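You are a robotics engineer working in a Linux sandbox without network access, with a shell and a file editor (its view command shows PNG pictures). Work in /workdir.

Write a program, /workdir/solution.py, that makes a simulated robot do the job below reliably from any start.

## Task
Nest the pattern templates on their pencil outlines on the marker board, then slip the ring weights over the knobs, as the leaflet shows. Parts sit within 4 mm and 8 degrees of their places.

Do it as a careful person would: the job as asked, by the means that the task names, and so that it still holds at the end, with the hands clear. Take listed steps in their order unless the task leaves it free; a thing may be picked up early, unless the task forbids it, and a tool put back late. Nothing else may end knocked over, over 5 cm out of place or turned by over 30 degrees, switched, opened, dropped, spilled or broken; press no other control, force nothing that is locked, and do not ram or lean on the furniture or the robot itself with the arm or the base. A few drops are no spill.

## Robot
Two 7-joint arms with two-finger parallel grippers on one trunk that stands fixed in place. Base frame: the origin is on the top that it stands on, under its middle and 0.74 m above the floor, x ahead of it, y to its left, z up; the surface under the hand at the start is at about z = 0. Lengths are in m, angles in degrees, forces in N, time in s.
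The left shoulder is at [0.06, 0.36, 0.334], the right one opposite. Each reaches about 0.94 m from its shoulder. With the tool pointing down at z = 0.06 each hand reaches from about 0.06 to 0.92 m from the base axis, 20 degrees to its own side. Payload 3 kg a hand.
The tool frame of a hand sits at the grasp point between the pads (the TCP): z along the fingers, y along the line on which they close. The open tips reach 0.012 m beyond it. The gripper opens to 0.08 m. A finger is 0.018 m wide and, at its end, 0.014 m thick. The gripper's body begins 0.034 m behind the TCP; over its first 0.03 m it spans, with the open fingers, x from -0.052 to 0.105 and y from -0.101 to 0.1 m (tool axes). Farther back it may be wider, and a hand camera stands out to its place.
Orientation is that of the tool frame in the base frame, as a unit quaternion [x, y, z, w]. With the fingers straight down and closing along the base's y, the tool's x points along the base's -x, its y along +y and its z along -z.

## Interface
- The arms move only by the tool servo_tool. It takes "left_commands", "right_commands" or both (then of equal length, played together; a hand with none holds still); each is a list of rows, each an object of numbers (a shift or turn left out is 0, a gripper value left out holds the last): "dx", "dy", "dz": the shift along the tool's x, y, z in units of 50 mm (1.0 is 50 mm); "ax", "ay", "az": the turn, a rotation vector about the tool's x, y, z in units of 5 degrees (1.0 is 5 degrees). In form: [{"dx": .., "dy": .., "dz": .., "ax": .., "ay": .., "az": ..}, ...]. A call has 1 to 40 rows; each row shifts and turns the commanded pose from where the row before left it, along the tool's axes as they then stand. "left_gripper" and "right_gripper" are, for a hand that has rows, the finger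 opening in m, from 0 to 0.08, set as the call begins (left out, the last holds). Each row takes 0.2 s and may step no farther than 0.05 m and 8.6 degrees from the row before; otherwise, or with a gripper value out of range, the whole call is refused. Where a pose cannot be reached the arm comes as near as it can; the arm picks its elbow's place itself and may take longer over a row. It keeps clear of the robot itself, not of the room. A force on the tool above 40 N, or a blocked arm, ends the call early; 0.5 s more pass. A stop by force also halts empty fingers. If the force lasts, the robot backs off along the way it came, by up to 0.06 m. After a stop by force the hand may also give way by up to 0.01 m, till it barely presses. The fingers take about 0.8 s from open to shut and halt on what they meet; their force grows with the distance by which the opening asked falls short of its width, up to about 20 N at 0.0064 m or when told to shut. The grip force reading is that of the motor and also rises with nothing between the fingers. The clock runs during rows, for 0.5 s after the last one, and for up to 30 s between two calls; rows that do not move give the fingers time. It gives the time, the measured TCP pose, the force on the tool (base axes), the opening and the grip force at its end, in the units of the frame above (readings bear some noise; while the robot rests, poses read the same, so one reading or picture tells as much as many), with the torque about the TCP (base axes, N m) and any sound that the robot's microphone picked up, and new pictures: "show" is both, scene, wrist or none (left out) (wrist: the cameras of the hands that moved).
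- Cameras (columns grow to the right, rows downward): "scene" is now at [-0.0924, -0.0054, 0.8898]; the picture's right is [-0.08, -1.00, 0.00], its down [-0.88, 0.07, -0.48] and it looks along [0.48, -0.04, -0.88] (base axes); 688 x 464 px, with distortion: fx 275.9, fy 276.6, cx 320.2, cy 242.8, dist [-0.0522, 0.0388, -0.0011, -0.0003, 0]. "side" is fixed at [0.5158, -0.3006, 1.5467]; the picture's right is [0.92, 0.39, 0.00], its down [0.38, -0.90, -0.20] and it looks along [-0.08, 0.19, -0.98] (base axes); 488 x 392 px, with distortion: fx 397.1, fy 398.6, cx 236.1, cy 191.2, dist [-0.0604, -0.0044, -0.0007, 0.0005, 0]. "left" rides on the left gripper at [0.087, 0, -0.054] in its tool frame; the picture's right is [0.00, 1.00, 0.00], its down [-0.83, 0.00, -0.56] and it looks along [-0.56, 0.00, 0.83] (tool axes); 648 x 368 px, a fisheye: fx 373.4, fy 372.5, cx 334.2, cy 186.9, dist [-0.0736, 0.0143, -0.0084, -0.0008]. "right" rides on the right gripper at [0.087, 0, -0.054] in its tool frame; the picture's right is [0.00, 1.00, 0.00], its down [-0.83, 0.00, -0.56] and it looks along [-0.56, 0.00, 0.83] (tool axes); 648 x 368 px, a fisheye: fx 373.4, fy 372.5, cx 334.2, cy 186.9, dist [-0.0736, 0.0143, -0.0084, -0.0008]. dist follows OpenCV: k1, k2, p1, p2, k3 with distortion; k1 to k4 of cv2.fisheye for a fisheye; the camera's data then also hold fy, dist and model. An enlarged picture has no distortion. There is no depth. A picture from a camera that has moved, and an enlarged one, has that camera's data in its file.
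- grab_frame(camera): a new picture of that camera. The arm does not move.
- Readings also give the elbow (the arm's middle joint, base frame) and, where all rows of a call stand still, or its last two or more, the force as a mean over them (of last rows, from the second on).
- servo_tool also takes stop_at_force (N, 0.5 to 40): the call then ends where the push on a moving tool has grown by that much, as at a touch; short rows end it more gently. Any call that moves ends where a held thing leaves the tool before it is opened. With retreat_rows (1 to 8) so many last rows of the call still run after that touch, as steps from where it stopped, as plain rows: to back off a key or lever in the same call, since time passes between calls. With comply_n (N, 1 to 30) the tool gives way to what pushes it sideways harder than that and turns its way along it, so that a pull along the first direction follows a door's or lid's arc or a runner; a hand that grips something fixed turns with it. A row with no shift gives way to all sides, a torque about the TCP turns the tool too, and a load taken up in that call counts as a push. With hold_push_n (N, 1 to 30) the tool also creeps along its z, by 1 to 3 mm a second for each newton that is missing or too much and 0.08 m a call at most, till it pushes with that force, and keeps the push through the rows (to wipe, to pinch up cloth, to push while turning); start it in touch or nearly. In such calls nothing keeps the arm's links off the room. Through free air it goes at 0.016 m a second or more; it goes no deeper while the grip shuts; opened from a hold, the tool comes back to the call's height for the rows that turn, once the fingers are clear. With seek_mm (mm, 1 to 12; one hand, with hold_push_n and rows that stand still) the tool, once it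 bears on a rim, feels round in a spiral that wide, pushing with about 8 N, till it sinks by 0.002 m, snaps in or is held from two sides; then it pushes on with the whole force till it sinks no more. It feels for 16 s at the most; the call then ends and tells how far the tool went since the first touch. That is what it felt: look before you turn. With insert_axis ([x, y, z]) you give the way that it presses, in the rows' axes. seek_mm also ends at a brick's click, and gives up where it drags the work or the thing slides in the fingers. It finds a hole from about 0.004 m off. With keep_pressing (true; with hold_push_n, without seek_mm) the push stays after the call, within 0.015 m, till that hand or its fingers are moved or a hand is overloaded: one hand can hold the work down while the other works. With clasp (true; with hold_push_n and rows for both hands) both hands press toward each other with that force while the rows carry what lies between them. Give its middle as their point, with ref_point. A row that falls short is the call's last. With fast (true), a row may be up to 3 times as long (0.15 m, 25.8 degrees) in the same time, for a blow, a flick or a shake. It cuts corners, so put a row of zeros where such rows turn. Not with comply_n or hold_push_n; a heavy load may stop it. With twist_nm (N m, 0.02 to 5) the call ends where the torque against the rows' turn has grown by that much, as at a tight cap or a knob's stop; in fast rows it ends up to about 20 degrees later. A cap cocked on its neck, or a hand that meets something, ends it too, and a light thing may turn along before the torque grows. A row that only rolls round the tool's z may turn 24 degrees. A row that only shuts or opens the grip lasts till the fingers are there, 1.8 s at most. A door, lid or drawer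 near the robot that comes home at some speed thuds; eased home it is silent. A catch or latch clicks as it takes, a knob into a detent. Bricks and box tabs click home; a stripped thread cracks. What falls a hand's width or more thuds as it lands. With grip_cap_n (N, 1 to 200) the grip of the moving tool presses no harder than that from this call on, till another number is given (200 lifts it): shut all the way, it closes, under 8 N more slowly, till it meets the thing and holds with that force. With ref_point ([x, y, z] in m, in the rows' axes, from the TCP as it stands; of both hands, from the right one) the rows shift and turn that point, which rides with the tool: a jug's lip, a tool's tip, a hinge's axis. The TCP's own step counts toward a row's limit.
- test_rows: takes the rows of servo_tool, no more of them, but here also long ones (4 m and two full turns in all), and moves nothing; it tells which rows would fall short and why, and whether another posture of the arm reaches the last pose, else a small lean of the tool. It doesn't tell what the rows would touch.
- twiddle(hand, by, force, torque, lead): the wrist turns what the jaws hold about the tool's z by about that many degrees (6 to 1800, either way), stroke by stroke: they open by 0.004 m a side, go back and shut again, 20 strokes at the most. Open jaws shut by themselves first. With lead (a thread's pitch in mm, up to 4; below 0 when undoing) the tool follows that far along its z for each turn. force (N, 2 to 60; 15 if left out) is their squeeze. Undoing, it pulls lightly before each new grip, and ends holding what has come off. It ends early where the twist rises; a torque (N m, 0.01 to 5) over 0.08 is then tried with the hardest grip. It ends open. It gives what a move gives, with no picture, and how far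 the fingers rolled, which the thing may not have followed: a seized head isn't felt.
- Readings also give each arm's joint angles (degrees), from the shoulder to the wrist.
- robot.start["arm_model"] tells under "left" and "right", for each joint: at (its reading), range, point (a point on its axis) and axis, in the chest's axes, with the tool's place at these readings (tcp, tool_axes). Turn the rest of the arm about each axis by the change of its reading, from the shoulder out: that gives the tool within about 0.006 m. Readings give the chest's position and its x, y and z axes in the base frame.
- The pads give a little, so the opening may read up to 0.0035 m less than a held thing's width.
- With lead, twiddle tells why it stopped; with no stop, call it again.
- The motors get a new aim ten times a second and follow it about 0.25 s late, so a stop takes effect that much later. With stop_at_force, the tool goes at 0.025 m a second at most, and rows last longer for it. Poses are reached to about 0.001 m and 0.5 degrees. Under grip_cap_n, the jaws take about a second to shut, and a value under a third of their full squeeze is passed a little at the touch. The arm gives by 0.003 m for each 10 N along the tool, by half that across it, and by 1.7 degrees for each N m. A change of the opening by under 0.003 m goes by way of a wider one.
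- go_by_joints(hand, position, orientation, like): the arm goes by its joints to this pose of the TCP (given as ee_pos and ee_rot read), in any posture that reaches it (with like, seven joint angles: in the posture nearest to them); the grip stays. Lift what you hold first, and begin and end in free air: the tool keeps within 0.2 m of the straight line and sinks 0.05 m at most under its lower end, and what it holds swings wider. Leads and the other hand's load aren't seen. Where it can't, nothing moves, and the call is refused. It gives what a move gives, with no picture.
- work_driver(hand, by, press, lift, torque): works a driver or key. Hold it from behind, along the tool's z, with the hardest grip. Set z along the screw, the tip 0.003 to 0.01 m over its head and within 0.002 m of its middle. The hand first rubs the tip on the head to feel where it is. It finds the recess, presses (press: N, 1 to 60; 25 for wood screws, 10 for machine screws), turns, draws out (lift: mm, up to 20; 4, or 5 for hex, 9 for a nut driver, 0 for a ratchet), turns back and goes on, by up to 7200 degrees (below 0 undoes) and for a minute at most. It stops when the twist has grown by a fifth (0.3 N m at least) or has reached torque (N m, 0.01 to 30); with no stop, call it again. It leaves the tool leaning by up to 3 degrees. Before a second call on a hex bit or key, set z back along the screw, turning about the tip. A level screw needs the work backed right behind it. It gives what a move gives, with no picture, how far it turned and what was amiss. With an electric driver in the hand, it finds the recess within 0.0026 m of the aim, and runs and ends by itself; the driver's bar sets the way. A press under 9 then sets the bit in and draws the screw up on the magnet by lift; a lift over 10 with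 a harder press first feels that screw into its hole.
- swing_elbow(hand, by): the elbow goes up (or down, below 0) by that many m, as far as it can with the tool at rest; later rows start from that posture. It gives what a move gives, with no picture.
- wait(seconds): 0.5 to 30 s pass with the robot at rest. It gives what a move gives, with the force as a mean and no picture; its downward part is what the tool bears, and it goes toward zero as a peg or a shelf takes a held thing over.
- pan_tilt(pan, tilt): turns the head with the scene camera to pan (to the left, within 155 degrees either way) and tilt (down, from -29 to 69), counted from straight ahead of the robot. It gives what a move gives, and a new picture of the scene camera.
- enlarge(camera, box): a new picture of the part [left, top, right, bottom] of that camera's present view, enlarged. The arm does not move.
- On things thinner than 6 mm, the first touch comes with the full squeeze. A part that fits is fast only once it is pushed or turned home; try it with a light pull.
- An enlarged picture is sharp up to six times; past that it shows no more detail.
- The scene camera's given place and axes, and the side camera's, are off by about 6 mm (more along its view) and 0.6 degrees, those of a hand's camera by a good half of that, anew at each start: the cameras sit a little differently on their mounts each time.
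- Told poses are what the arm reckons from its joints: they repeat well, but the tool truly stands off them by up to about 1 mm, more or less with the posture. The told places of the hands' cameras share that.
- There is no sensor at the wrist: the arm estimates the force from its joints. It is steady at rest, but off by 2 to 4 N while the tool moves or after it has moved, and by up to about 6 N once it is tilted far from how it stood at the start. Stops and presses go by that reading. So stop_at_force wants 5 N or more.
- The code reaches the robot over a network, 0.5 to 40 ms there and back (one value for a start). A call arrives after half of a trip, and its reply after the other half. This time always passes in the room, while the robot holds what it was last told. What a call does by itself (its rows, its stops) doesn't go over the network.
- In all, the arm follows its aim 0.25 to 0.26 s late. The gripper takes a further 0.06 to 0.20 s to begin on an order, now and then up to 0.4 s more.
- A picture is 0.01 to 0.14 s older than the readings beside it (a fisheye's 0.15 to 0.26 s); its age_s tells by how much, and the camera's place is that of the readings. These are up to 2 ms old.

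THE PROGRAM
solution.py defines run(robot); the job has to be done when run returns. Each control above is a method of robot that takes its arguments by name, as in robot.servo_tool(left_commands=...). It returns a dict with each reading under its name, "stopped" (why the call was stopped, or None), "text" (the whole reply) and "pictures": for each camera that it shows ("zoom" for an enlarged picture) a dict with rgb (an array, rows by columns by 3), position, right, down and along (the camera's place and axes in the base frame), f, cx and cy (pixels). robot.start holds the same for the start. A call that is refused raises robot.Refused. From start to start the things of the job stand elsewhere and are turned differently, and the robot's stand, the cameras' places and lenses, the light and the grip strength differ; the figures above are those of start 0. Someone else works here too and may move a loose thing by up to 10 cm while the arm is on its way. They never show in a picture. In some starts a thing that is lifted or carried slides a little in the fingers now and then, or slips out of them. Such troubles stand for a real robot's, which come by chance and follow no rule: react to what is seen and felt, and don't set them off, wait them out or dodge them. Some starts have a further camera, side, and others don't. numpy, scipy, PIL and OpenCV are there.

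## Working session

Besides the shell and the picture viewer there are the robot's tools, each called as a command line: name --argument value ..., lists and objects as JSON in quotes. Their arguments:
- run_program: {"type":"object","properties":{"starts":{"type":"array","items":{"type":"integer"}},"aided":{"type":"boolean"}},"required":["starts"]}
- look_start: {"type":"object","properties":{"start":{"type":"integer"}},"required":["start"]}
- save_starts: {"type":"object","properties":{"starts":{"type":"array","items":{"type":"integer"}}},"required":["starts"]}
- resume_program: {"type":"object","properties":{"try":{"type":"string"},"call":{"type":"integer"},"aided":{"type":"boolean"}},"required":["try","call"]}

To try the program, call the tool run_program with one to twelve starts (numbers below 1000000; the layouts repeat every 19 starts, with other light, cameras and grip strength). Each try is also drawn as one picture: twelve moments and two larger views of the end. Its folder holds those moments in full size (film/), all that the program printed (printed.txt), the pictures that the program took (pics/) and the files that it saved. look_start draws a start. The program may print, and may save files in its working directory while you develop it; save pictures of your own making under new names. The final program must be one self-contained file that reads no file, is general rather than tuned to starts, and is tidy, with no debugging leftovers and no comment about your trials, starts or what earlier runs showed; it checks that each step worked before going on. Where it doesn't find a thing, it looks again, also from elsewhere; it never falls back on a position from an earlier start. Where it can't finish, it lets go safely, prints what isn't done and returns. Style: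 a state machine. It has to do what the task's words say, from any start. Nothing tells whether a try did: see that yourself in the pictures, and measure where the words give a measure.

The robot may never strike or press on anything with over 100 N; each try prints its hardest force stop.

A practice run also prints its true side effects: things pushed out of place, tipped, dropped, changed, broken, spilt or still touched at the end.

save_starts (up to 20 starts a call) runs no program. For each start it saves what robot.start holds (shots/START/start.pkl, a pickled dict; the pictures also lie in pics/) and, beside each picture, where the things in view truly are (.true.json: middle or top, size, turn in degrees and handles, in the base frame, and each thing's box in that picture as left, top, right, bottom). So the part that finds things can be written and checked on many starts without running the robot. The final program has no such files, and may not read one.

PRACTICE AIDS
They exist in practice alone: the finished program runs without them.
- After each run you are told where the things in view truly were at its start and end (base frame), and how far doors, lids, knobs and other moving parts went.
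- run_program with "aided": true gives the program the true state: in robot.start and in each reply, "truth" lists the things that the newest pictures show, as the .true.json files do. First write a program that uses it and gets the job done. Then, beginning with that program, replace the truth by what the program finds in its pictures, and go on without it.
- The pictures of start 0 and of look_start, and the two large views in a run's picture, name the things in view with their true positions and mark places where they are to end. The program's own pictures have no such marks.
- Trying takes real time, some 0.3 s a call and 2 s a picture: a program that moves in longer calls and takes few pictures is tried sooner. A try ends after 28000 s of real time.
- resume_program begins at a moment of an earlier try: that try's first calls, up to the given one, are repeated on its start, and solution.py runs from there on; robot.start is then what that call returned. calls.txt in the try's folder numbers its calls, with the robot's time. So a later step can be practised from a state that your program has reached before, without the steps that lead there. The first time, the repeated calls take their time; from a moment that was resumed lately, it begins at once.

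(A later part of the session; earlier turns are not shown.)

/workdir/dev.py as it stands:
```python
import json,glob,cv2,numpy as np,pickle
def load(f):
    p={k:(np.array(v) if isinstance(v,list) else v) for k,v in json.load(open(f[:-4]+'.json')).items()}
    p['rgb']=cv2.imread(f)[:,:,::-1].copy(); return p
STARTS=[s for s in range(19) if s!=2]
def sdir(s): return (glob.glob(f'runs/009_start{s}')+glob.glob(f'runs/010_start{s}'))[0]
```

```bash
cd /workdir && ls && wc -l src/*.py && cat build.sh && ls runs 2>/dev/null | tail -20
```

```text
build.sh
core.py
ctx.sh
dev.py
ed.py
grid.py
keep
lf.sh
lg.sh
lq.sh
mont.py
pics
runs
shots
solution.py
src
start0
t1.py
t10.py
t11.py
t12.py
t2.py
t3.py
t4.py
t5.py
t6.py
t7.py
t8.py
t9.py
tall.py
tblob.py
tboard.py
tcmd.py
thard.py
tmeas.py
tmeas2.py
tp.sh
tplan.py
tref.py
tres.py
tring.py
truth.py
tseek.py
tsl2.py
tslide.py
tw.py
tway.py
tway2.py
vc.py
vl.py
vz.py
   215 src/a_model.py
   561 src/b_vision.py
   414 src/c_motion.py
   687 src/d_job.py
    45 src/exp_common.py
    58 src/kin0.py
   107 src/z_dev.py
  2087 total
#!/bin/bash
cd /workdir
files="src/a_model.py src/b_vision.py src/c_motion.py src/d_job.py"
python3 - $files <<'P' > core.py
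import sys
print("\n\n".join(open(f).read() for f in sys.argv[1:]),end="")
P
if [ "$1" = dev ]; then (cat core.py; echo; echo; cat src/z_dev.py $2) > solution.py; else cp core.py solution.py; fi
python3 -c "import solution" && wc -l solution.py
025_start2008
025_start3009
025_start4010
025_start5011
025_start6012
025_start7013
025_start8014
025_start9015
026_start20001
026_start20002
026_start20003
026_start20004
026_start20005
026_start20006
026_start20007
026_start20008
026_start20009
026_start20010
026_start20011
026_start20012
```

```bash
cd /workdir && cat src/d_job.py
```

```text
# ------------------------------------------------------------------------------- the state machine

LEANS = np.array([-24, -12, 0, 12, 22, 32, 40, 47, 53, -20, 0, 20, 40, 57]) * DEG
BY_TIPS = np.arange(len(LEANS)) > 8  # The last grips are by the very tips, for parts by a rim or a column.
YAWS = np.arange(0, 360, 10) * DEG
LEAN_COSTS = (((LEANS - 10 * DEG) / (22 * DEG)) ** 2 + 3 * BY_TIPS)[:, None]
FINGER_ROOM = 10 * MM
SMALL_PART = 0.03  # The fingers hide too much of a part under this radius to measure it afresh.
SURE = 0.85  # With less of its edges seen, a long part may be measured end for end or shifted along itself.
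MOST_SETBACKS_IN_A_ROW, MOST_STEPS = 10, 500


def grips(kind):
    """The tool's poses in a part's frame, by lean and yaw, with the fingertips just clear of what is below."""
    lean, yaw = np.meshgrid(LEANS, YAWS, indexing="ij")
    poses = hand_down(yaw, lean)
    tips = 3.5 * MM if kind is RING else kind.thickness + 5 * MM
    poses[..., 2, 3] = tips + 0.010 * np.cos(lean) + 0.009 * np.abs(np.sin(lean))
    poses[BY_TIPS] = poses[BY_TIPS] @ flat_pose(0, 0, -4.5 * MM)
    return poses


def hooks():
    """The tool's poses in a ring's frame that put the lowest edge of one open finger into the bore."""
    lean, yaw, side = np.meshgrid(np.unique(LEANS)[-5:], YAWS[::2], (1, -1))
    edge = np.stack(np.broadcast_arrays(-0.009, side * ((RING.grip_width + FINGER_ROOM) / 2 + 0.007), 0.010), -1)
    poses = hand_down(yaw, lean)
    poses[..., :3, 3] = (0, 0, RING.thickness - 3.5 * MM) - apply(poses, edge[..., None, :])[..., 0, :]
    return poses


def viewpoints(target, distance, yaws, leans):
    """Tool poses from which the camera looks at a point."""
    tools = hand_down(*(grid.ravel() for grid in np.meshgrid(yaws, leans)))
    tools[:, :3, 3] = target - (tools @ CAMERA_ON_TOOL @ (0, 0, distance, 1))[:, :3]
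    return tools


def lift_from(pose):
    return max(CARRY_Z - pose[2, 3], 0.04)


@dataclass
class Plan:
    """One move of a part: into a slot or, with no slot, to a spare place; a ring may be drawn there by its bore."""
    cost: float
    arm: Arm
    part: Part
    grip: np.ndarray
    posture: np.ndarray
    goal: np.ndarray
    slot: Slot = None
    by_bore: bool = False


def cheapest(plans):
    return min(plans, key=lambda plan: plan.cost, default=None)


class State(Enum):
    RAISE_HANDS = auto()
    SURVEY = auto()
    CALIBRATE = auto()
    FIND_PARTS = auto()
    EXAMINE = auto()
    SEARCH = auto()
    CHOOSE = auto()
    APPROACH = auto()
    DRAG = auto()
    GRASP = auto()
    CARRY = auto()
    SET_ASIDE = auto()
    SET_DOWN = auto()
    RELEASE = auto()
    INSPECT = auto()
    RECOVER = auto()
    LET_GO = auto()
    WITHDRAW = auto()
    DONE = auto()


class Job:
    """Each state has a method of the same name, which returns the next state or raises Trouble."""

    def __init__(self, robot):
        self.robot = robot
        self.arms = left, right = Arm(robot, "left"), Arm(robot, "right")
        left.other, right.other = right, left
        self.board, self.room, self.loose = Board(), None, []
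        self.plan, self.held, self.gripped_width = None, None, None
        self.parked = set()
        self.inspected = True
        self.setbacks = self.moves_aside = self.replans = 0
        self.random = np.random.default_rng(0)

    def run(self):
        state, steps = State.RAISE_HANDS, 0
        while state is not State.DONE:
            steps += 1
            if steps == MOST_STEPS:
                state = State.LET_GO
            try:
                state = getattr(self, state.name.lower())()
            except (Trouble, self.robot.Refused) as trouble:
                print(f"{state.name}: {trouble}")
                self.setbacks += 1
                onward = State.RECOVER if self.setbacks <= MOST_SETBACKS_IN_A_ROW else State.LET_GO
                state = {State.LET_GO: State.WITHDRAW, State.WITHDRAW: State.DONE}.get(state, onward)
        missing = [f"{slot.kind.name} (step {slot.step})" for slot in self.open_slots()]
        print("Not done: " + ", ".join(missing) if missing else
              "All parts are in place." if self.inspected else "Not done: the last check of the board")

    # ---- states: getting to know the table

    def raise_hands(self):
        for arm in self.arms:
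            if arm.tool[2, 3] < 0.4:
                arm.servo((raised(arm.tool, 0.42 - arm.tool[2, 3]), 0.04))
        for arm in sorted(self.arms, key=lambda a: -abs(a.tool[1, 3])):
            tool = self.lookouts([arm.shoulder[1] * 0.83])[0]
            toward = (arm.shoulder - tool[:3, 3]) @ tool[:3, :3]
            arm.go(arm.solve(tool, -arm.mirror * np.arctan2(toward[1], toward[0]), False))
            arm.parking = arm.posture
        self.parked = set(self.arms)
        return State.SURVEY

    def survey(self):
        for arm in sorted(self.arms, key=lambda a: a.tool[2, 3]):
            self.park(arm)
        views = [arm.look() for arm in self.arms]
        top = TopView(views, (0.35, 0), 0.9, 4 * MM)
        table, half_size = find_table(top)
        free = top.inside(apply(table, at_height(rectangle(*half_size), 0)))
        self.locate_board(top, free)
        free &= ~top.inside(self.board.outline())
        leaflet = find_leaflet(views, top, table, free)
        free &= ~top.inside(apply(leaflet, at_height(LEAFLET_FOOT, 0)))
        self.room = Room(table, half_size, leaflet, find_trays(views, top, free))
        self.furnish()
        return State.FIND_PARTS if all(arm.camera.calibrated for arm in self.arms) else State.CALIBRATE

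    def calibrate(self):
        arm = next(arm for arm in self.arms if not arm.camera.calibrated)
        arm.camera.mount, arm.camera.stretch = np.eye(4), np.ones(2)
        views, poses = [], []
        for turn, lean, distance in ((0, 30, 0.32), (-80, 10, 0.2), (80, 10, 0.2), (170, 10, 0.2)):
            self.view_board(arm, arm.mirror * turn * DEG, lean * DEG, distance)
            views.append(arm.look(self.board.outline(1.15)))
            pose, support = self.board.seek(views[-1], [self.board.pose])
            if support < 0.5:
                raise Trouble("the board's outlines are not clear")
            poses.append(pose)
        self.board.pose, error = self.board.calibrate(views, poses)
        if error > 0.6 * MM:
            raise Trouble(f"the views of the {arm.side} camera do not agree")
        arm.camera.calibrated = True
        return State.SURVEY if arm.other.camera.calibrated else State.CALIBRATE

    def find_parts(self):
        for arm in self.arms:
            self.scan(arm, own_side=True)
        self.weed_out()
        return State.EXAMINE if self.setbacks else State.CHOOSE

    def examine(self):
        """Look again, from close by, at the parts that were not made out well."""
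        for part in [part for part in self.loose if part.certainty < SURE]:
            arm = self.view_point(part.pose[:3, 3], 0.25)
            if arm:
                self.look_again(arm, part)
        return State.CHOOSE

    def search(self):
        """Look over the table from other places until the part that is wanted next is found."""
        kind = self.open_slots()[0].kind
        for across, ahead in product((0, 0.6, -0.6), (0, 0.7, -0.6)):
            target = apply(self.room.table, at_height(self.room.half_size[None] * (ahead, across), 0))[0]
            arm = self.view_point(target, 0.35)
            if arm:
                self.scan(arm, own_side=False)
                self.weed_out()
                if any(part.kind is kind for part in self.loose):
                    return State.EXAMINE
        self.setbacks += MOST_SETBACKS_IN_A_ROW // 3
        raise Trouble(f"no {kind.name} is to be seen")

    # ---- states: moving one part

    def choose(self):
        """Plan the next move: straight into a slot, by way of a spare place, or to clear a part out of the way."""
        slots, on_board = self.open_slots(), [part for part in self.loose if part.overlaps(self.board.outline(0.95))]
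        if not self.inspected and not (slots and on_board):
            return State.INSPECT
        if not slots:
            return State.WITHDRAW
        slot = slots[0]
        goal = self.board.pose @ slot.pose
        strays = [part for part in self.loose if any(map(part.lies_on, self.loose))] or on_board
        parts = [part for part in strays or self.loose if part.kind is slot.kind and self.inspected]
        if not parts and not strays:
            return State.SEARCH
        plans = self.plans(parts, [goal], slot)
        if not plans or cheapest(plans).cost > 4.5:
            for detour in filter(None, map(self.plan_aside, parts)):
                plans += [replace(detour, cost=detour.cost + onward.cost + 1)
                          for onward in self.plans([Part(slot.kind, detour.goal)], [goal], slot)]
        ends = [goal] + [part.pose for part in parts]
        in_the_way = sorted((part for part in self.loose if part not in parts),
                            key=lambda part: min(difference(part.pose, end)[0] for end in ends))
        self.plan = cheapest(plans) or next(filter(None, map(self.plan_aside, strays + in_the_way[:2])), None)
        if self.plan is None or self.moves_aside > MOST_SETBACKS_IN_A_ROW:
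            raise Trouble(f"no grip for the {slot.kind.name} is clear")
        return State.APPROACH

    def approach(self):
        arm, part = self.plan.arm, self.plan.part
        self.furnish()
        arm.set_fingers(part.kind.grip_width + FINGER_ROOM)
        self.travel(arm, self.plan.posture)
        planned_for = part.pose
        if not self.look_again(arm, part):
            raise Trouble(f"the {part.kind.name} is not where it was")
        distance, angle = difference(planned_for, part.pose)
        self.furnish(without=part)
        clear = np.isfinite(self.grip_costs(arm, part.kind, part.pose, self.plan.grip)[0])
        if distance > (6 * MM if clear else 1.5 * MM) or angle > 7 * DEG:
            self.replans += 1
            if self.replans % 4 == 0:
                raise Trouble(f"the views of the {part.kind.name} do not agree")
            return State.CHOOSE
        self.replans = 0
        self.moves_aside += self.plan.slot is None
        return State.DRAG if self.plan.by_bore else State.GRASP

    def drag(self):
        arm, part = self.plan.arm, self.plan.part
        start, end, lift = part.pose @ self.plan.grip, self.plan.goal @ self.plan.grip, lift_from(part.pose)
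        arm.ease((raised(start, lift - 0.01), 0.01), (raised(start, 0.008), 0.005), (start, 0.002))
        arm.servo((raised(end, arm.commanded[2, 3] - end[2, 3]), 0.003), stop_at_force=1.5 * TOUCH_FORCE)
        place = (part.pose + arm.tool - start)[:2, 3]
        part.pose = flat_pose(*place, self.room.floor(self.board.pose, place))
        arm.servo((raised(arm.tool, lift), 0.008))
        return State.CHOOSE

    def grasp(self):
        arm, part = self.plan.arm, self.plan.part
        aim, lift = part.pose @ self.plan.grip, lift_from(part.pose)
        over_knob = part.pose @ raised(self.plan.grip, 0.03)
        arm.ease((over_knob, 0.01), (aim, 0.005))
        if difference(arm.tool, aim)[0] > 3 * MM:
            self.loose.remove(part)
            raise Trouble(f"the fingers do not get round the {part.kind.name}")
        arm.set_fingers(0)
        held = np.linalg.solve(arm.tool, part.pose)
        held[1, 3] = 0
        self.hold(held)
        self.gripped_width = arm.width
        self.check_grip()
        clear = arm.way_out(self.room, lift)
        arm.servo((clear, 0.004), (raised(clear, 0.01), 0.004), (raised(clear, lift - 2 * MM), 0.012))
        self.check_grip()
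        return State.CARRY

    def carry(self):
        plan, arm, kind = self.plan, self.plan.arm, self.plan.part.kind
        self.furnish(without=plan.part)
        arm.hoist()
        self.check_grip()
        places = np.array(self.spare_places(plan.part) if plan.goal is None else [plan.goal]).reshape(-1, 1, 4, 4)
        goals = (places @ make_pose(rot(2, YAWS[::len(YAWS) // kind.symmetry]))).reshape(-1, 4, 4)
        for grip in [np.linalg.inv(self.held)] + ([] if plan.slot else [plan.grip]):
            tools = goals @ grip
            costs, postures = arm.best_postures(self.room, tools, kind.grip_width + FINGER_ROOM, arm.droop(tools))
            if np.isfinite(costs).any():
                break
        else:
            raise Trouble(f"the {kind.name} cannot be set down as it is held")
        best = np.argmin(costs + 0.3 * np.linalg.norm(postures - arm.posture, axis=1))
        plan.goal = goals[best]
        if plan.slot:
            plan.slot.pose = np.linalg.solve(self.board.pose, plan.goal)
        self.travel(arm, postures[best])
        self.check_grip()
        return State.SET_DOWN if plan.slot else State.SET_ASIDE

    def set_aside(self):
        arm = self.plan.arm
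        down = raised(arm.tool, (self.plan.goal - arm.tool @ self.held)[2, 3])
        arm.ease((raised(down, 0.01), 0.005), (raised(down, -MM), 0.002))
        return State.RELEASE

    def set_down(self):
        """Bring the part over its place by sight and lower it; it is lifted again if it does not go in."""
        arm, kind = self.plan.arm, self.plan.part.kind
        rim = FLAP.height - FLAP.thickness if kind is RING else FLAP.thickness
        for attempt in range(3):
            aim = self.sight_load(doubtful=attempt > 0) @ np.linalg.inv(self.held)
            top = raised(aim, arm.tool[2, 3] - aim[2, 3])
            if difference(top, arm.tool)[1] > 8 * DEG:
                return State.CARRY
            arm.servo((top, 0.004), (raised(aim, rim + 6 * MM), 0.005), stop_at_force=TOUCH_FORCE)
            aim = arm.made_good(aim)
            arm.ease((raised(aim, rim + 2 * MM), 0.002), (raised(aim, 0.4 * MM), 0.002))
            if self.settle():
                return State.RELEASE
            arm.servo((raised(arm.tool, top[2, 3] - arm.tool[2, 3]), 0.006))
        raise Trouble(f"the {kind.name} does not go into its place")

    def release(self):
        arm, part, slot = self.plan.arm, self.plan.part, self.plan.slot
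        part.pose = self.plan.goal
        arm.set_fingers(part.kind.grip_width + FINGER_ROOM)
        self.hold(None)
        arm.servo((raised(arm.tool, lift_from(part.pose)), 0.012))
        if slot:
            view = arm.look(part.surroundings(0.06))
            slot.seat = slot.pose
            self.loose.remove(part)
            self.inspected &= any((other.kind is RING) == (slot.kind is RING) for other in self.open_slots())
            if not self.check_seat(view, self.sight_board(view), slot, 2.2 * MM):
                raise Trouble(f"the {part.kind.name} does not sit in its place")
            self.setbacks = self.moves_aside = 0
        return State.CHOOSE

    def inspect(self):
        arm = self.plan.arm if self.plan else self.arms[0]
        self.furnish()
        self.view_board(arm, 0, 30 * DEG, 0.32)
        arm.set_fingers(WIDE_OPEN)
< truncated lines 330-425 >
...def identify(self, arm, kinds, point):
        reach = 0.8 * max(kind.radius for kind in kinds)
        view = arm.look(at_height(point + circle(2 * reach + 0.02), 0))
        score, part = recognise(view, kinds, point, reach, self.parts())
        if score < 0.4:
            return
        seen = self.measure(view, part, max(1.35 - score, 0.45))
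        if seen and all(difference(seen.pose, other.pose)[0] > 0.012
                        for other in self.parts() if other.kind is seen.kind):
            self.loose.append(seen)

    def weed_out(self):
        """Where more parts of a kind are listed than the job has left, the uncertain ones are mistakes."""
        for part in sorted(self.loose, key=lambda p: p.certainty):
            listed, wanted = (sum(x.kind is part.kind for x in things) for things in (self.loose, self.open_slots()))
            if part.certainty < 0.8 and listed > wanted:
                self.loose.remove(part)

    def look_again(self, arm, part):
        """Measure a listed part afresh; tells whether it is still there, and strikes it off if not."""
        seen = self.measure(arm.look(part.surroundings(0.025)), part, 0.6)
        if seen and seen.certainty < SURE:
            view, others = arm.look(seen.surroundings(0.06)), self.parts(without=part)
            part.pose = (recognise(view, [part.kind], seen.pose[:2, 3], part.kind.radius / 2, others)[1] or seen).pose
            seen = self.measure(view, part, seen.certainty + 0.08) or seen
        if seen:
            part.pose, part.certainty = seen.pose, seen.certainty
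        else:
            self.loose.remove(part)
        return seen is not None

    def measure(self, view, part, least_support):
        """A loose part as it is seen near where it is thought to be, flat or propped up; None if it is not there."""
        kind = part.kind
        others = [other for other in self.parts(without=part) if difference(other.pose, part.pose)[0] < 0.2]
        floor = self.room.floor(self.board.pose, part.pose[:2, 3], others)
        start = flat_pose(*view.onto_level(part.pose[:3, 3], floor), yaw_of(part.pose))
        pose, support = best_of(track_part(view, Part(kind, start @ turn), LEVEL, COARSE, others)
                                for turn in (np.eye(4), HALF_TURN)[:1 + (kind.symmetry == 1)])
        if support < 0.8:
            shifted, shifted_support = seek_part(view, Part(kind, pose), SHIFTED, others)
            pose, support = best_of([(pose, support), (shifted, shifted_support - 0.05)])
        uneven = self.room.lies_across_edge(self.board.pose, Part(kind, pose), others)
        if support < (0.9 if uneven else 0.8):
            propped, propped_support = seek_part(view, Part(kind, raised(pose, 3 * MM)), PROPPED, others)
            choices = [(pose, support - 0.2 * uneven), (propped, propped_support - (0.1 if uneven else 0.2))]
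            if tilt_of(part.pose) > 2 * DEG:
                as_before, support_as_before = track_part(view, part, PROPPED, COARSE[1:], others)
                choices.append((as_before, support_as_before - (0 if uneven else 0.1)))
            pose, support = best_of(choices)
        seen = Part(kind, pose, support)
        return seen if support > least_support and face_share(view, seen, others) > 0.75 else None

    def sight_board(self, view, others=()):
        pose, support = self.board.track(view, self.board.pose, STEADY, COARSE[1:], others)
        if support < 0.8:
            pose, support = best_of([(pose, support), self.board.track(view, pose, STEADY, COARSE, others)])
        if support < 0.4 or difference(pose, self.board.pose)[0] > 8 * MM:
            raise Trouble("the board is not where it was")
        self.board.pose = flat_pose(*view.onto_level(pose[:3, 3], 0), yaw_of(pose))
        return pose

    def view_load(self):
        """A view of the held part and its place; the part as it is seen there, and whether it has slid."""
        arm, kind = self.plan.arm, self.plan.part.kind
        self.check_grip()
        view = arm.look(np.vstack([Part(kind, arm.tool @ self.held).surroundings(0.015),
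                                   Part(kind, self.plan.goal).surroundings(0.05)]))
        seen, support = track_part(view, Part(kind, view.tool @ self.held), GRIPPED, FINE)
        in_sight = support > (0.7 if kind.radius > SMALL_PART or arm.width < self.gripped_width - 0.25 * MM else 0.35)
        return view, Part(kind, seen), not in_sight or kind.misfit(seen, view.tool @ self.held) > 1.8 * MM

    def sight_place(self, view, load):
        return self.sight_board(view, [load]) @ self.board.target(self.plan.slot)

    def sight_load(self, doubtful):
        """Measure how the part sits in the fingers; gives the pose of its place."""
        view, part, slid = self.view_load()
        if (slid or doubtful) and part.kind.radius > SMALL_PART:
            part.pose, support = seek_part(view, Part(part.kind, view.tool @ self.held), SLID)
            slid = support < 0.72
        if slid:
            raise Trouble(f"the {part.kind.name} has shifted in the fingers")
        self.hold(np.linalg.solve(view.tool, part.pose))
        return self.sight_place(view, part)

    def settle(self):
        """Tell whether the lowered part has gone in; a template is then edged onto its outline."""
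        arm, kind = self.plan.arm, self.plan.part.kind
        self.check_grip()
        if (arm.tool @ self.held - self.plan.goal)[2, 3] > (10 if kind is RING else 2.2) * MM:
            return False
        if kind is RING:
            return True
        view, part, slid = self.view_load()
        if slid:
            return False
        goal = self.sight_place(view, part)
        for tolerance in np.linspace(0.6, 1.0, 8) * MM:
            if kind.misfit(arm.tool @ self.held, goal) < tolerance:
                break
            aim = arm.made_good(goal @ np.linalg.inv(self.held), 0.7)
            arm.servo((raised(aim, arm.commanded[2, 3] - aim[2, 3]), 0.002))
        return True

    def check_seat(self, view, board, slot, tolerance):
        """Measure the part in a slot; the slot counts as open again unless it sits within the tolerance."""
        part, slot.seat = Part(slot.kind, board @ slot.seat), None
        others = self.board.parts(board)
        part.pose, support = track_part(view, part, LEVEL, FINE, others)
        seat, place = np.linalg.solve(board, part.pose), self.board.target(slot) if slot.kind is RING else slot.pose
        if (support > (0.45 if slot.kind is RING else 0.75) and face_share(view, part, others) > 0.75
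                and slot.kind.misfit(seat, place) < tolerance):
            slot.seat = seat
        return slot.seat is not None

    def check_seats(self, view, board, tolerance):
        """Gives the filled slots that are found open; a ring on such a slot's template has to be set again too."""
        out = [slot for slot in self.board.slots
               if slot.seat is not None and not self.check_seat(view, board, slot, tolerance)]
        for slot, below in product(self.board.slots, out):
            if slot.kind is RING and difference(slot.pose, below.pose)[0] < 0.01:
                slot.seat = None
        return out

    # ---- planning and moving

    def open_slots(self):
        return [slot for slot in self.board.slots if slot.seat is None]

    def parts(self, without=None):
        return [part for part in self.loose if part is not without] + self.board.parts(self.board.pose)

    def furnish(self, without=None):
        self.room.furnish(self.board.pose, self.parts(without))

    def hold(self, held):
        arm, kind, self.held = self.plan.arm, self.plan.part.kind, held
        arm.load = np.zeros((0, 4)) if held is None else carried(held, part_spheres(kind))
        arm.slack = 0.0 if held is None else kind.slack

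    def check_grip(self):
        kind = self.plan.part.kind
        if not -4.5 * MM < self.plan.arm.width - kind.grip_width < 3 * MM:
            raise Trouble(f"the {kind.name} is not in the fingers")

    def grip_costs(self, arm, kind, pose, tools, slack=0.0):
        """The costs and postures for tool poses that are given in the frame of a part."""
        costs, postures = arm.best_postures(self.room, (pose @ tools).reshape(-1, 4, 4),
                                            kind.grip_width + FINGER_ROOM, lift_from(pose) + slack)
        return costs.reshape(tools.shape[:-2]), postures.reshape(*tools.shape[:-2], 7)

    def plans(self, parts, goals, slot=None):
        """For each arm, part and goal, the best grip that is clear at both ends. Setbacks vary the choice."""
        plans = []
        for arm in self.arms if parts else ():
            kind = parts[0].kind
            self.furnish(without=min(parts, key=lambda part: difference(part.pose, self.board.pose)[0]))
            ends = [self.grip_costs(arm, kind, goal, grips(kind), kind.slack) for goal in goals]
            for part in parts:
                self.furnish(without=part)
                costs, postures = self.grip_costs(arm, kind, part.pose, grips(kind))
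                costs = costs + LEAN_COSTS + max(self.setbacks - 1, 0) * self.random.random(costs.shape)
                for goal, (end_costs, end_postures) in zip(goals, ends):
                    total = costs + np.min([np.roll(end_costs, turn, 1)
                                            + 0.3 * np.linalg.norm(np.roll(end_postures, turn, 1) - postures, axis=-1)
                                            for turn in range(0, len(YAWS), len(YAWS) // kind.symmetry)], 0)
                    best = np.unravel_index(np.argmin(total), total.shape)
                    if np.isfinite(total[best]):
                        plans.append(Plan(total[best], arm, part, grips(kind)[best], postures[best], goal, slot))
        return plans

    def plan_aside(self, part):
        plans = self.plans([part], self.spare_places(part)[:12])
        if not plans and part.kind is RING and tilt_of(part.pose) < 10 * DEG:
            plans = self.drags(part)
        return cheapest(plans)

    def drags(self, part):
        """Plans to draw a ring that the fingers cannot get round to a place close by where they can."""
        room, plans = self.room, []
        self.furnish(without=part)
        for step, arm in product(np.vstack([circle(0.04, 12), circle(0.08, 12)]), self.arms):
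            way = np.array([flat_pose(*share * step) @ part.pose for share in np.linspace(0.2, 1, 9)])
            if (room.gap(carried(raised(way, MM), part_spheres(RING)), 0).min() > -3 * MM
                    and distance_outside(room.table_outline(), way[-1:, :2, 3])[0] < -0.04):
                onward = self.grip_costs(arm, RING, way[-1], grips(RING))[0] + LEAN_COSTS
                if np.isfinite(onward).sum() > 8:
                    costs, postures = self.grip_costs(arm, RING, part.pose, hooks())
                    total = costs + self.grip_costs(arm, RING, way[-1], hooks())[0] + np.sort(onward, None)[8]
                    best = np.unravel_index(np.argmin(total), total.shape)
                    if np.isfinite(total[best]):
                        plans.append(Plan(total[best], arm, part, hooks()[best], postures[best], way[-1], by_bore=True))
        return plans

    def spare_places(self, part):
        """Poses where a part can lie flat and clear of everything, the handiest first."""
        room, places = self.room, []
        self.furnish(without=part)
        points = apply(room.table, at_height(self.random.uniform(-1, 1, (1500, 2)) * (room.half_size - 0.11), 0))[:, :2]
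        points = points[distance_outside(self.board.outline()[:, :2], points) > 0.02]
        floors = [min(room.floor(self.board.pose, point), TRAY_FLOOR_Z) for point in points]
        poses = make_pose(rot(2, self.random.choice(YAWS, len(points))), np.c_[points, floors])
        gaps = room.gap(carried(raised(poses, MM), part_spheres(part.kind)), 0).min(1)
        reach = np.min([np.linalg.norm(points - arm.shoulder[:2], axis=1) for arm in self.arms], 0)
        costs = (ramp(reach, 0.38, 0.2) + ramp(gaps, 0.05, 0) * 0.3 + ramp(room.fixtures_gap(poses[:, :3, 3]), 0.15, 0)
                 + np.linalg.norm(points - part.pose[:2, 3], axis=1))
        return [poses[i] for i in np.argsort(costs) if gaps[i] > 0.012 and reach[i] > 0.25][:60]

    def travel(self, arm, posture):
        self.park(arm.other)
        self.parked.discard(arm)
        try:
            for waypoint in arm.path(self.room, posture, self.random):
                arm.go(waypoint)
        except (Trouble, self.robot.Refused):
            arm.unreached = [posture] + arm.unreached[:3]
            raise

    def visit(self, arm, tools, penalties):
        """Go to the best of these tool poses, if one is free."""
        self.park(arm.other)
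        costs, postures = arm.best_postures(self.room, tools, WIDE_OPEN)
        if np.isfinite(costs).any():
            self.travel(arm, postures[np.argmin(costs + penalties)])
        return np.isfinite(costs).any()

    def view_point(self, target, distance):
        """Aim the nearer camera at a point from some side; gives its arm, or None if no view is free."""
        arm = min(self.arms, key=lambda a: abs(a.shoulder[1] - target[1]))
        tools = viewpoints(target, distance, YAWS[::3], np.array([0, 15, 30]) * DEG)
        return arm if self.visit(arm, tools, 2 * self.random.random(len(tools))) else None

    def view_board(self, arm, turn, lean, distance):
        """Aim a camera at the board, about so far turned from facing its own shoulder, and so leaning."""
        middle = self.board.pose[:3, 3]
        yaw = np.arctan2(*(arm.shoulder - middle)[1::-1]) + turn
        changes = np.array([0, -10, 10, -20, 20]) * DEG
        penalties = 4 * np.add.outer(np.abs(changes), np.abs(changes)).ravel()
        if not self.visit(arm, viewpoints(middle, distance, yaw + 2 * changes, lean + changes), penalties):
            raise Trouble("no view of the board is free")

    def lookouts(self, sideways):
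        shift = 0.01 * min(self.setbacks, 3) * self.random.uniform(-1, 1)
        return np.vstack([viewpoints((0.44 + shift, y, 0), 0.535, [np.pi], [21 * DEG]) for y in sideways])

    def park(self, arm):
        """Take an arm up to its own side of the board, where its camera overlooks that half of the table."""
        if arm not in self.parked:
            spreads = np.arange(0.38, 0.2, -0.02)
            tools = self.lookouts(self.room.table[1, 3] + np.sign(arm.shoulder[1]) * spreads)
            costs, postures = arm.best_postures(self.room, tools, WIDE_OPEN)
            if not np.isfinite(costs).any():
                raise Trouble(f"the {arm.side} arm has no room to withdraw")
            for waypoint in arm.path(self.room, postures[np.argmin(costs - 10 * spreads)], self.random):
                arm.go(waypoint)
            arm.set_fingers(WIDE_OPEN)
            arm.parking = arm.posture
            self.parked.add(arm)


def run(robot):
    Job(robot).run()
```

```bash
cd /workdir && sed -n 322,428p src/d_job.py
```

```text
            self.setbacks = self.moves_aside = 0
        return State.CHOOSE

    def inspect(self):
        arm = self.plan.arm if self.plan else self.arms[0]
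        self.furnish()
        self.view_board(arm, 0, 30 * DEG, 0.32)
        arm.set_fingers(WIDE_OPEN)
        view = arm.look(self.board.outline(1.1))
        board = self.sight_board(view)
        room_needed = any(slot.kind is not RING for slot in self.open_slots())
        tolerance = (3 if not room_needed else 2.2 if self.setbacks < 3 else 1.5) * MM
        out = self.check_seats(view, board, tolerance)
        if out:
            raise Trouble(f"the {out[0].kind.name} is out of its place")
        self.inspected = True
        return State.CHOOSE

    # ---- states: setbacks and the end

    def recover(self):
        if self.room is None:
            return State.RAISE_HANDS
        self.inspected = len(self.open_slots()) == len(self.board.slots)
        for arm in self.arms:
            arm.rest(1.0)
            holding = len(arm.load) and arm.width > self.plan.part.kind.grip_width / 2
            if len(arm.load) and not holding:
                arm.set_fingers(self.plan.part.kind.grip_width + FINGER_ROOM)
                self.loose.remove(self.plan.part)
                self.hold(None)
            if arm.tool[2, 3] < CARRY_Z + 0.015:
                arm.ease((raised(arm.tool, CARRY_Z + 0.025 - arm.tool[2, 3]), 0.008))
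        if self.held is None:
            return State.SURVEY
        self.plan.slot = self.plan.goal = None
        return State.CARRY

    def let_go(self):
        for arm in self.arms:
            if len(arm.load):
                arm.ease((raised(arm.tool, -(arm.tool @ self.held)[2, 3]), 0.003))
                arm.set_fingers(self.plan.part.kind.grip_width + FINGER_ROOM)
                self.hold(None)
            if arm.tool[2, 3] < CARRY_Z:
                arm.servo((raised(arm.tool, CARRY_Z), 0.012))
        return State.WITHDRAW

    def withdraw(self):
        if self.room:
            self.furnish()
            for arm in sorted(self.arms, key=lambda a: a.tool[2, 3]):
                self.park(arm)
        return State.DONE

    # ---- looking

    def locate_board(self, top, on_table):
        """Make sure that the board is where it was, or else find it and which way round it lies."""
        board = self.board
        for known in (True, False)[board.pose is None:]:
            guess = board.pose if known else find_board(top, on_table, begun=self.plan is not None)
            arm = min(self.arms, key=lambda a: np.linalg.norm(a.tool[:3, 3] - guess[:3, 3]))
            view = arm.look(apply(guess, at_height(1.2 * BOARD_OUTSIDE, 0)))
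            pose, support = board.seek(view, [guess] if known else [guess, guess @ HALF_TURN])
            if support < 0.6 and self.plan:
                frame, frame_support = board.track_frame(view, guess)
                if frame_support > 0.7:
                    pose, support = frame, frame_support
                    self.check_seats(view, pose, 2.2 * MM)
            if support > 0.4:
                pose = flat_pose(*view.onto_level(pose[:3, 3], 0), yaw_of(pose))
                board.pose = guess if known and difference(pose, guess)[0] < 6 * MM and self.setbacks < 2 else pose
                return
        raise Trouble("the board's outlines are not clear")

    def scan(self, arm, own_side):
        """Bring the list of loose parts up to date with what an arm's camera shows."""
        view, room = arm.look(), self.room
        top = TopView([view], room.table[:2, 3], room.half_size.max(), 2.5 * MM, flat_pose(0, 0, 8 * MM),
                      [room.leaflet_corners()])
        area = top.inside(room.table_outline()) & (room.fixtures_gap(at_height(top.points, 0)) > 0)
        if own_side:
            area &= (top.points[..., 1] - (arm.tool[1, 3] + arm.other.tool[1, 3]) / 2) * arm.shoulder[1] > -0.01
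        for colour, size in (("blue", 0.03), ("tan", 0.045), ("orange", 0.02), ("black", 0.04)):
            kinds, like = [kind for kind in KINDS if kind.colour == colour], top.colour(colour) > 0.5
            for part in [part for part in self.loose if part.kind in kinds]:
                shown = like[top.inside(part.plate()) & top.seen & area]
                if len(shown) > 50 and shown.mean() < 0.5:
                    self.loose.remove(part)
            unknown, disc = like & area, top.disc(size)
            for _ in range(12):
                for part in self.parts():
                    if part.kind in kinds:
                        unknown &= ~top.inside(part.surroundings(4 * MM))
                share = cv2.filter2D(unknown.astype(np.float32), -1, disc / disc.sum())
                if share.max() < 0.5:
                    break
                peak = np.argmax(cv2.GaussianBlur(share, (0, 0), 3) * (share >= 0.5))
                point = top.points.reshape(-1, 2)[peak]
                unknown &= ~top.inside(point + circle(0.025))
                self.identify(arm, kinds, point)

    def identify(self, arm, kinds, point):
        reach = 0.8 * max(kind.radius for kind in kinds)
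        view = arm.look(at_height(point + circle(2 * reach + 0.02), 0))
        score, part = recognise(view, kinds, point, reach, self.parts())
```

```bash
cd /workdir && ./lf.sh 026_20003 | tail -60; cat vc.py; cat lf.sh
```

```text
74 measure v74 zip guard [1.0, 0.2] face 1.0 c 1.0 at [389.3 -530.1 6.] [-0. -0. 95.7]
76 measure v76 placket [1.0, 0.7] face 1.0 c 1.0 at [402.4 -323.1 6.] [-0. -0. 7.7]
80 measure v80 diamond gusset [1.0] face 1.0 c 1.0 at [203.3 -569.8 0.] [-0. 0. 57.3]
82 measure v82 vent gusset [0.91, 0.0] face 1.0 c 0.9 at [170.7 -456.2 0.] [-0. -0. -139.8]
84 measure v84 vent gusset [0.94, 0.0] face 1.0 c 0.9 at [266.9 -376.5 6.] [-0. 0. -122.5]
86 measure v86 ring weight [1.0] face 1.0 c 1.0 at [359.4 -428.0 6.] [-0. 0. 0.]
86 LOOSE 16 ['cuff', 'diam', 'plac', 'pock', 'pock', 'pock', 'pock', 'ring', 'ring', 'ring', 'ring', 'ring', 'slee', 'vent', 'vent', 'zip ']
86 PLAN pocket flap right cost 1.0 lean 12 from [339.7 187.9 6.] to [286.4 -19.6] slot [68. 32. -5. 121. -0. 16. -168.]
91 measure v91 pocket flap [1.0, 0.5] face 1.0 c 1.0 at [340.1 187.6 6.] [0. 0. -97.4]
108 PLAN pocket flap left cost 1.4 lean 12 from [360. 340.4 6.] to [288.6 -155.9] slot [0. 1. 4. 166. -12. 25. -13.]
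115 measure v115 pocket flap [1.0, 0.4] face 1.0 c 1.0 at [360.5 340.8 6.] [0. -0. 82.4]
130 PLAN vent gusset right cost 5.2 lean 40 from [266.9 -376.5 6.] to [428.5 -444.3] SPARE [8. 4. -11. 163. -0. 54. -1.]
136 measure v136 vent gusset [0.95, 0.0] face 1.0 c 0.9 at [266.9 -376.0 6.] [0. 0. -122.4]
143 PLAN vent gusset right cost 1.5 lean 12 from [428.5 -444.3 6.] to [317.5 39.6] slot [-24. 9. 10. 153. 11. 28. 25.]
147 measure v147 vent gusset [0.91, 0.0] face 1.0 c 0.9 at [429.1 -445.1 6.] [0. 0. -139.9]
163 PLAN vent gusset right cost 5.4 lean 47 from [170.7 -456.2 0.] to [320.8 -214.4] slot [-31. 2. -9. 168. -0. 56. -1.]
168 measure v168 vent gusset [0.9, 0.0] face 1.0 c 0.9 at [171.2 -455.8 0.] [0. 0. -139.6]
185 PLAN diamond gusset right cost 2.7 lean 32 from [203.3 -569.8 0.] to [317.4 -86.3] slot [-16. 2. -31. 163. -24. 44. -13.]
189 measure v189 diamond gusset [1.0] face 1.0 c 1.0 at [203.0 -569.3 -0.] [0. 0. 57.2]
204 PLAN pocket flap right cost 1.3 lean 12 from [253.4 199.4 6.] to [347.3 -17.7] slot [65. 29. 5. 126. 0. 14. -193.]
209 measure v209 pocket flap [1.0, 0.5] face 0.9 c 1.0 at [253.7 199.4 6.] [-0. -0. 82.4]
224 PLAN pocket flap left cost 3.4 lean 40 from [273.8 351.9 6.] to [350.1 -155.0] slot [30. 5. -25. 162. -0. 54. -3.]
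230 measure v230 pocket flap [1.0, 0.4] face 0.9 c 1.0 at [273.8 351.8 6.] [-0. 0. -97.5]
245 PLAN zip guard right cost 1.2 lean 12 from [389.3 -530.1 6.] to [411.8 -176.7] slot [-27. 9. -1. 154. 11. 29. 16.]
251 measure v251 zip guard [1.0, 0.2] face 0.9 c 1.0 at [389.2 -530.5 6.] [0. -0. 95.6]
265 PLAN cuff left cost 2.5 lean 22 from [144.6 -162.4 0.] to [409.2 -39.5] slot [46. 27. 32. 134. 24. 19. 82.]
272 measure v272 cuff [1.0, 0.8] face 1.0 c 1.0 at [146.2 -161.2 -0.] [-0. 0. 89.7]
287 PLAN sleeve tab right cost 1.1 lean 12 from [501.6 -644.4 0.] to [463.8 -164.1] slot [-33. 24. 1. 129. -23. 32. -56.]
293 measure v293 sleeve tab [0.98, 0.7] face 1.0 c 0.9 at [501.1 -644.9 0.] [-0. -0. -15.6]
311 PLAN placket left cost 1.1 lean 12 from [402.4 -323.1 6.] to [460.8 -34.3] slot [63. 56. -2. 71. 17. 50. 99.]
318 PRINT APPROACH: the placket is not where it was
337 measure v337 placket [1.0, 0.7] face 1.0 c 1.0 at [327.7 -352.5 6.] [0. -0. 7.1]
341 LOOSE 6 ['plac', 'ring', 'ring', 'ring', 'ring', 'ring']
345 PLAN placket left cost 3.6 lean 22 from [327.7 -352.5 6.] to [461.6 -33.9] slot [41. 57. 32. 87. -50. 26. -154.]
349 measure v349 placket [1.0, 0.7] face 1.0 c 1.0 at [329.3 -351.9 6.] [-0. -0. 6.9]
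367 SEAT placket [0.6] face -1.0 False
367 PRINT RELEASE: the placket does not sit in its place
397 LOOSE 5 ['ring', 'ring', 'ring', 'ring', 'ring']
489 measure v489 vent gusset [0.0, 0.0] face 1.0 c 0.8 at [314.1 38.1 8.8] [0. 0. 90.7]
498 measure v498 pocket flap [0.95, 0.3] face 0.9 c 0.9 at [350.7 90.1 0.] [0. 0. -7.4]
510 PRINT SEARCH: no placket is to be seen
538 LOOSE 5 ['ring', 'ring', 'ring', 'ring', 'ring']
635 PRINT SEARCH: no placket is to be seen
663 LOOSE 5 ['ring', 'ring', 'ring', 'ring', 'ring']
728 measure v728 placket [1.0, 0.7] face 1.0 c 1.0 at [474.8 -20.5 8.8] [0. 0. -89.2]
728 PLAN placket left cost 0.8 lean 0 from [474.8 -20.5 8.8] to [461.9 -34.1] slot [43. 27. -0. 124. -0. 29. -177.]
732 measure v732 placket [0.57, 0.5] face 0.9 c 0.9 at [461.5 -34.0 8.8] [0.0 -0.0 -89.2]
732 PLAN placket left cost 0.2 lean 0 from [461.5 -34.0 8.8] to [461.9 -34.1] slot [44. 27. 0. 124. 0. 29. 65.]
736 measure v736 placket [1.0, 0.8] face 1.0 c 1.0 at [462.4 -33.8 8.8] [0. 0. -89.4]
756 PLAN ring weight left cost 0.4 lean 12 from [439.5 322.0 6.] to [287.1 -19.0] slot [10. 11. -4. 151. -0. 30. -4.]
760 measure v760 ring weight [0.9] face 1.0 c 0.9 at [440.1 322.3 6.] [0. 0. 0.]
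772 PLAN ring weight left cost 0.7 lean 0 from [652.9 266.2 -0.] to [288.8 -156.1] slot [9. 33. -0. 116. -0. 32. 29.]
780 measure v780 ring weight [1.0] face 1.0 c 1.0 at [653.3 266.7 -0.] [-0. 0. 0.]
794 PLAN ring weight left cost 0.8 lean 12 from [551.6 180.2 -0.] to [349.2 -18.5] slot [12. 24. 7. 132. 23. 24. 78.]
803 measure v803 ring weight [1.0] face 1.0 c 1.0 at [551.9 180.8 -0.] [-0. 0. 0.]
816 PLAN ring weight right cost 0.8 lean 22 from [359.4 -428.0 6.] to [350.3 -155.5] slot [-5. 6. -7. 158. -0. 38. -2.]
822 measure v822 ring weight [1.0] face 1.0 c 1.0 at [359.4 -428.0 6.] [0. 0. 0.]
834 PLAN ring weight left cost 1.0 lean 0 from [444.3 153.8 6.] to [409.7 -39.5] slot [28. 15. -0. 149. -0. 16. 18.]
840 measure v840 ring weight [1.0] face 1.0 c 1.0 at [444.7 154.1 6.] [0. 0. 0.]
858 PRINT All parts are in place.
# vision cases: load & draw
import sys,pickle,glob,os
import core
from core import *
from dev import load
np.set_printoptions(precision=2,suppress=True,linewidth=170)
KN={k.name:k for k in KINDS}
def p6(T): return np.r_[T[:3,3]*1000,np.degrees(Rotation.from_matrix(T[:3,:3]).as_euler('ZYX'))[::-1]]
def rel(a,b): return p6(np.linalg.solve(a,b))
def P(x): return Part(KN[x[0]],x[1])
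_B=Board()
class Run:
    def __init__(s,d):
        s.d=d if os.path.exists(d) else 'runs/'+d.replace('_','_start'); s.start,s.rec,s.cases=pickle.load(open(s.d+'/rec.pkl','rb'))
        s.ok=[r for r in s.rec if not isinstance(r[2],str)]
        ns=[i+1 for i,r in enumerate(s.ok) if r[0]=='enlarge']
        s.files=dict(zip(ns,sorted(glob.glob(s.d+'/pics/*_zoom.png'),key=lambda f:int(os.path.basename(f).split('_')[0]))))
    def pic(s,n): return load(s.files[n])
    def view(s,c):
        side=s.ok[c['n']-1][1]['camera']
        cam=Camera(s.start['pictures'][side]); cam.mount,cam.stretch,cam.tint,cam.calibrated=c['mount'],c['stretch'],c['tint'],c['cal']
        p=s.pic(c['n']); v=View(p,cam,c['at'],c['w']); v.rgb=p['rgb']; v.side=side; return v
LAST={}
_tr=core.track
def _track(view,pose,sight,spreads,reaches):
    def s2(p,r):
        LAST['s']=x=sight(p,r); return x
    r=_tr(view,pose,s2,spreads,reaches); LAST["p"]=r[0]; return r
core.track=_track
def draw(v,pose,im=None,S=2,outl=None):
    pose=LAST["p"]
    if im is None: im=cv2.resize(v.rgb[:,:,::-1],None,fx=S,fy=S,interpolation=cv2.INTER_CUBIC); m=cv2.resize(v.clear,None,fx=S,fy=S); cv2.drawContours(im,cv2.findContours(m,cv2.RETR_LIST,1)[0],-1,(255,0,255),1)
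    s=LAST['s']; e=s.errors(v,pose)
    for u,x in zip((v.project(apply(pose,s.points))+.5)*S-.5,e):
        cv2.circle(im,tuple(np.round(u*16).astype(int)),28,(0,255,0) if abs(x)<max(.0006,1.2*v.pixel_size) else (0,0,255),-1,cv2.LINE_AA,4)
    if outl is not None: cv2.polylines(im,[np.round(((v.project(outl)+.5)*S-.5)*16).astype(np.int32)],True,(255,255,0),1,cv2.LINE_AA,4)
    return im
def redo(R,c,v=None):
    v=v or R.view(c); a=c['args']
    if c['what']=='board':
        for sl,x in zip(_B.slots,a[4]): sl.seat=x
        return v,*_B.track(v,a[0],a[1],a[2],[P(x) for x in a[3]])
    if c['what']=='seek':
        p,s=seek_part(v,P(a[0]),a[1],[P(x) for x in a[2]]); track_part(v,Part(KN[a[0][0]],p),GRIPPED,FINE[-1:]); return v,p,s
    if c['what']=='part': return v,*track_part(v,P(a[0]),a[1],a[2],[P(x) for x in a[3]])
def montage(ims,cols,w,out='/tmp/a.png'):
    ims=[cv2.resize(i,(w,w),interpolation=cv2.INTER_AREA) for i in ims]
    while len(ims)%cols: ims.append(ims[0]*0)
    cv2.imwrite(out,np.vstack([np.hstack(ims[i:i+cols]) for i in range(0,len(ims),cols)]))
if __name__=='__main__':
    ims=[]
    for a in sys.argv[1:]:
        if '_' in a: R=Run(a); continue
        n=int(a); im=None; best={}
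        for c in R.cases:
            if c['n']==n and c['what']!='rec':
                key=(c['args'][0][0],tuple(np.round(c['args'][0][1][:2,3],2)) if c['state']=='INSPECT' else 0) if c['what']!='board' else 0
                if key not in best or c['args'][-1]>best[key]['args'][-1]: best[key]=c
        for c in best.values():
            v,p,sup=redo(R,c); print(n,c['what'],round(sup,2),len(LAST['s'].points),LAST['s'].sought,p6(p))
            im=draw(v,p,im,outl=Part(KN[c['args'][0][0]],p).plate() if c['what']!='board' else None)
        if im is None: im=cv2.resize(R.pic(n)['rgb'][:,:,::-1],None,fx=2,fy=2)
        cv2.putText(im,f'{R.d[5:]} {n}',(5,40),0,1.2,(0,0,255),2); ims.append(im)
    k=len(ims); cols=1 if k==1 else 2 if k<=4 else 3 if k<=9 else 4
    montage(ims,cols,{1:700,2:500,3:400,4:320}[cols])
#!/bin/bash
# plans, measures and troubles with positions: lf.sh run [from to]
awk -v a=${2:-0} -v b=${3:-99999} '{s=$0; sub(/^\[ */,"",s); n=s+0; if(n>=a&&n<=b) print}' /workdir/runs/${1/_/_start}/log.txt | grep "measure\|PLAN\|PRINT\|LOOSE\|out of reach\|False" | grep -v "measure.*NONE" | sed -E 's/^\[ *([0-9]+) [^]]*\]/\1/; s/ +/ /g; s/\[ /[/g; s/ \]/]/g; s/(\.[0-9])[0-9]([] ])/\1\2/g; s/ d \[[^]]*\] \[[^]]*\]//; s/; the commanded.*//; s/did not finish its move//' | cut -c1-170
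```

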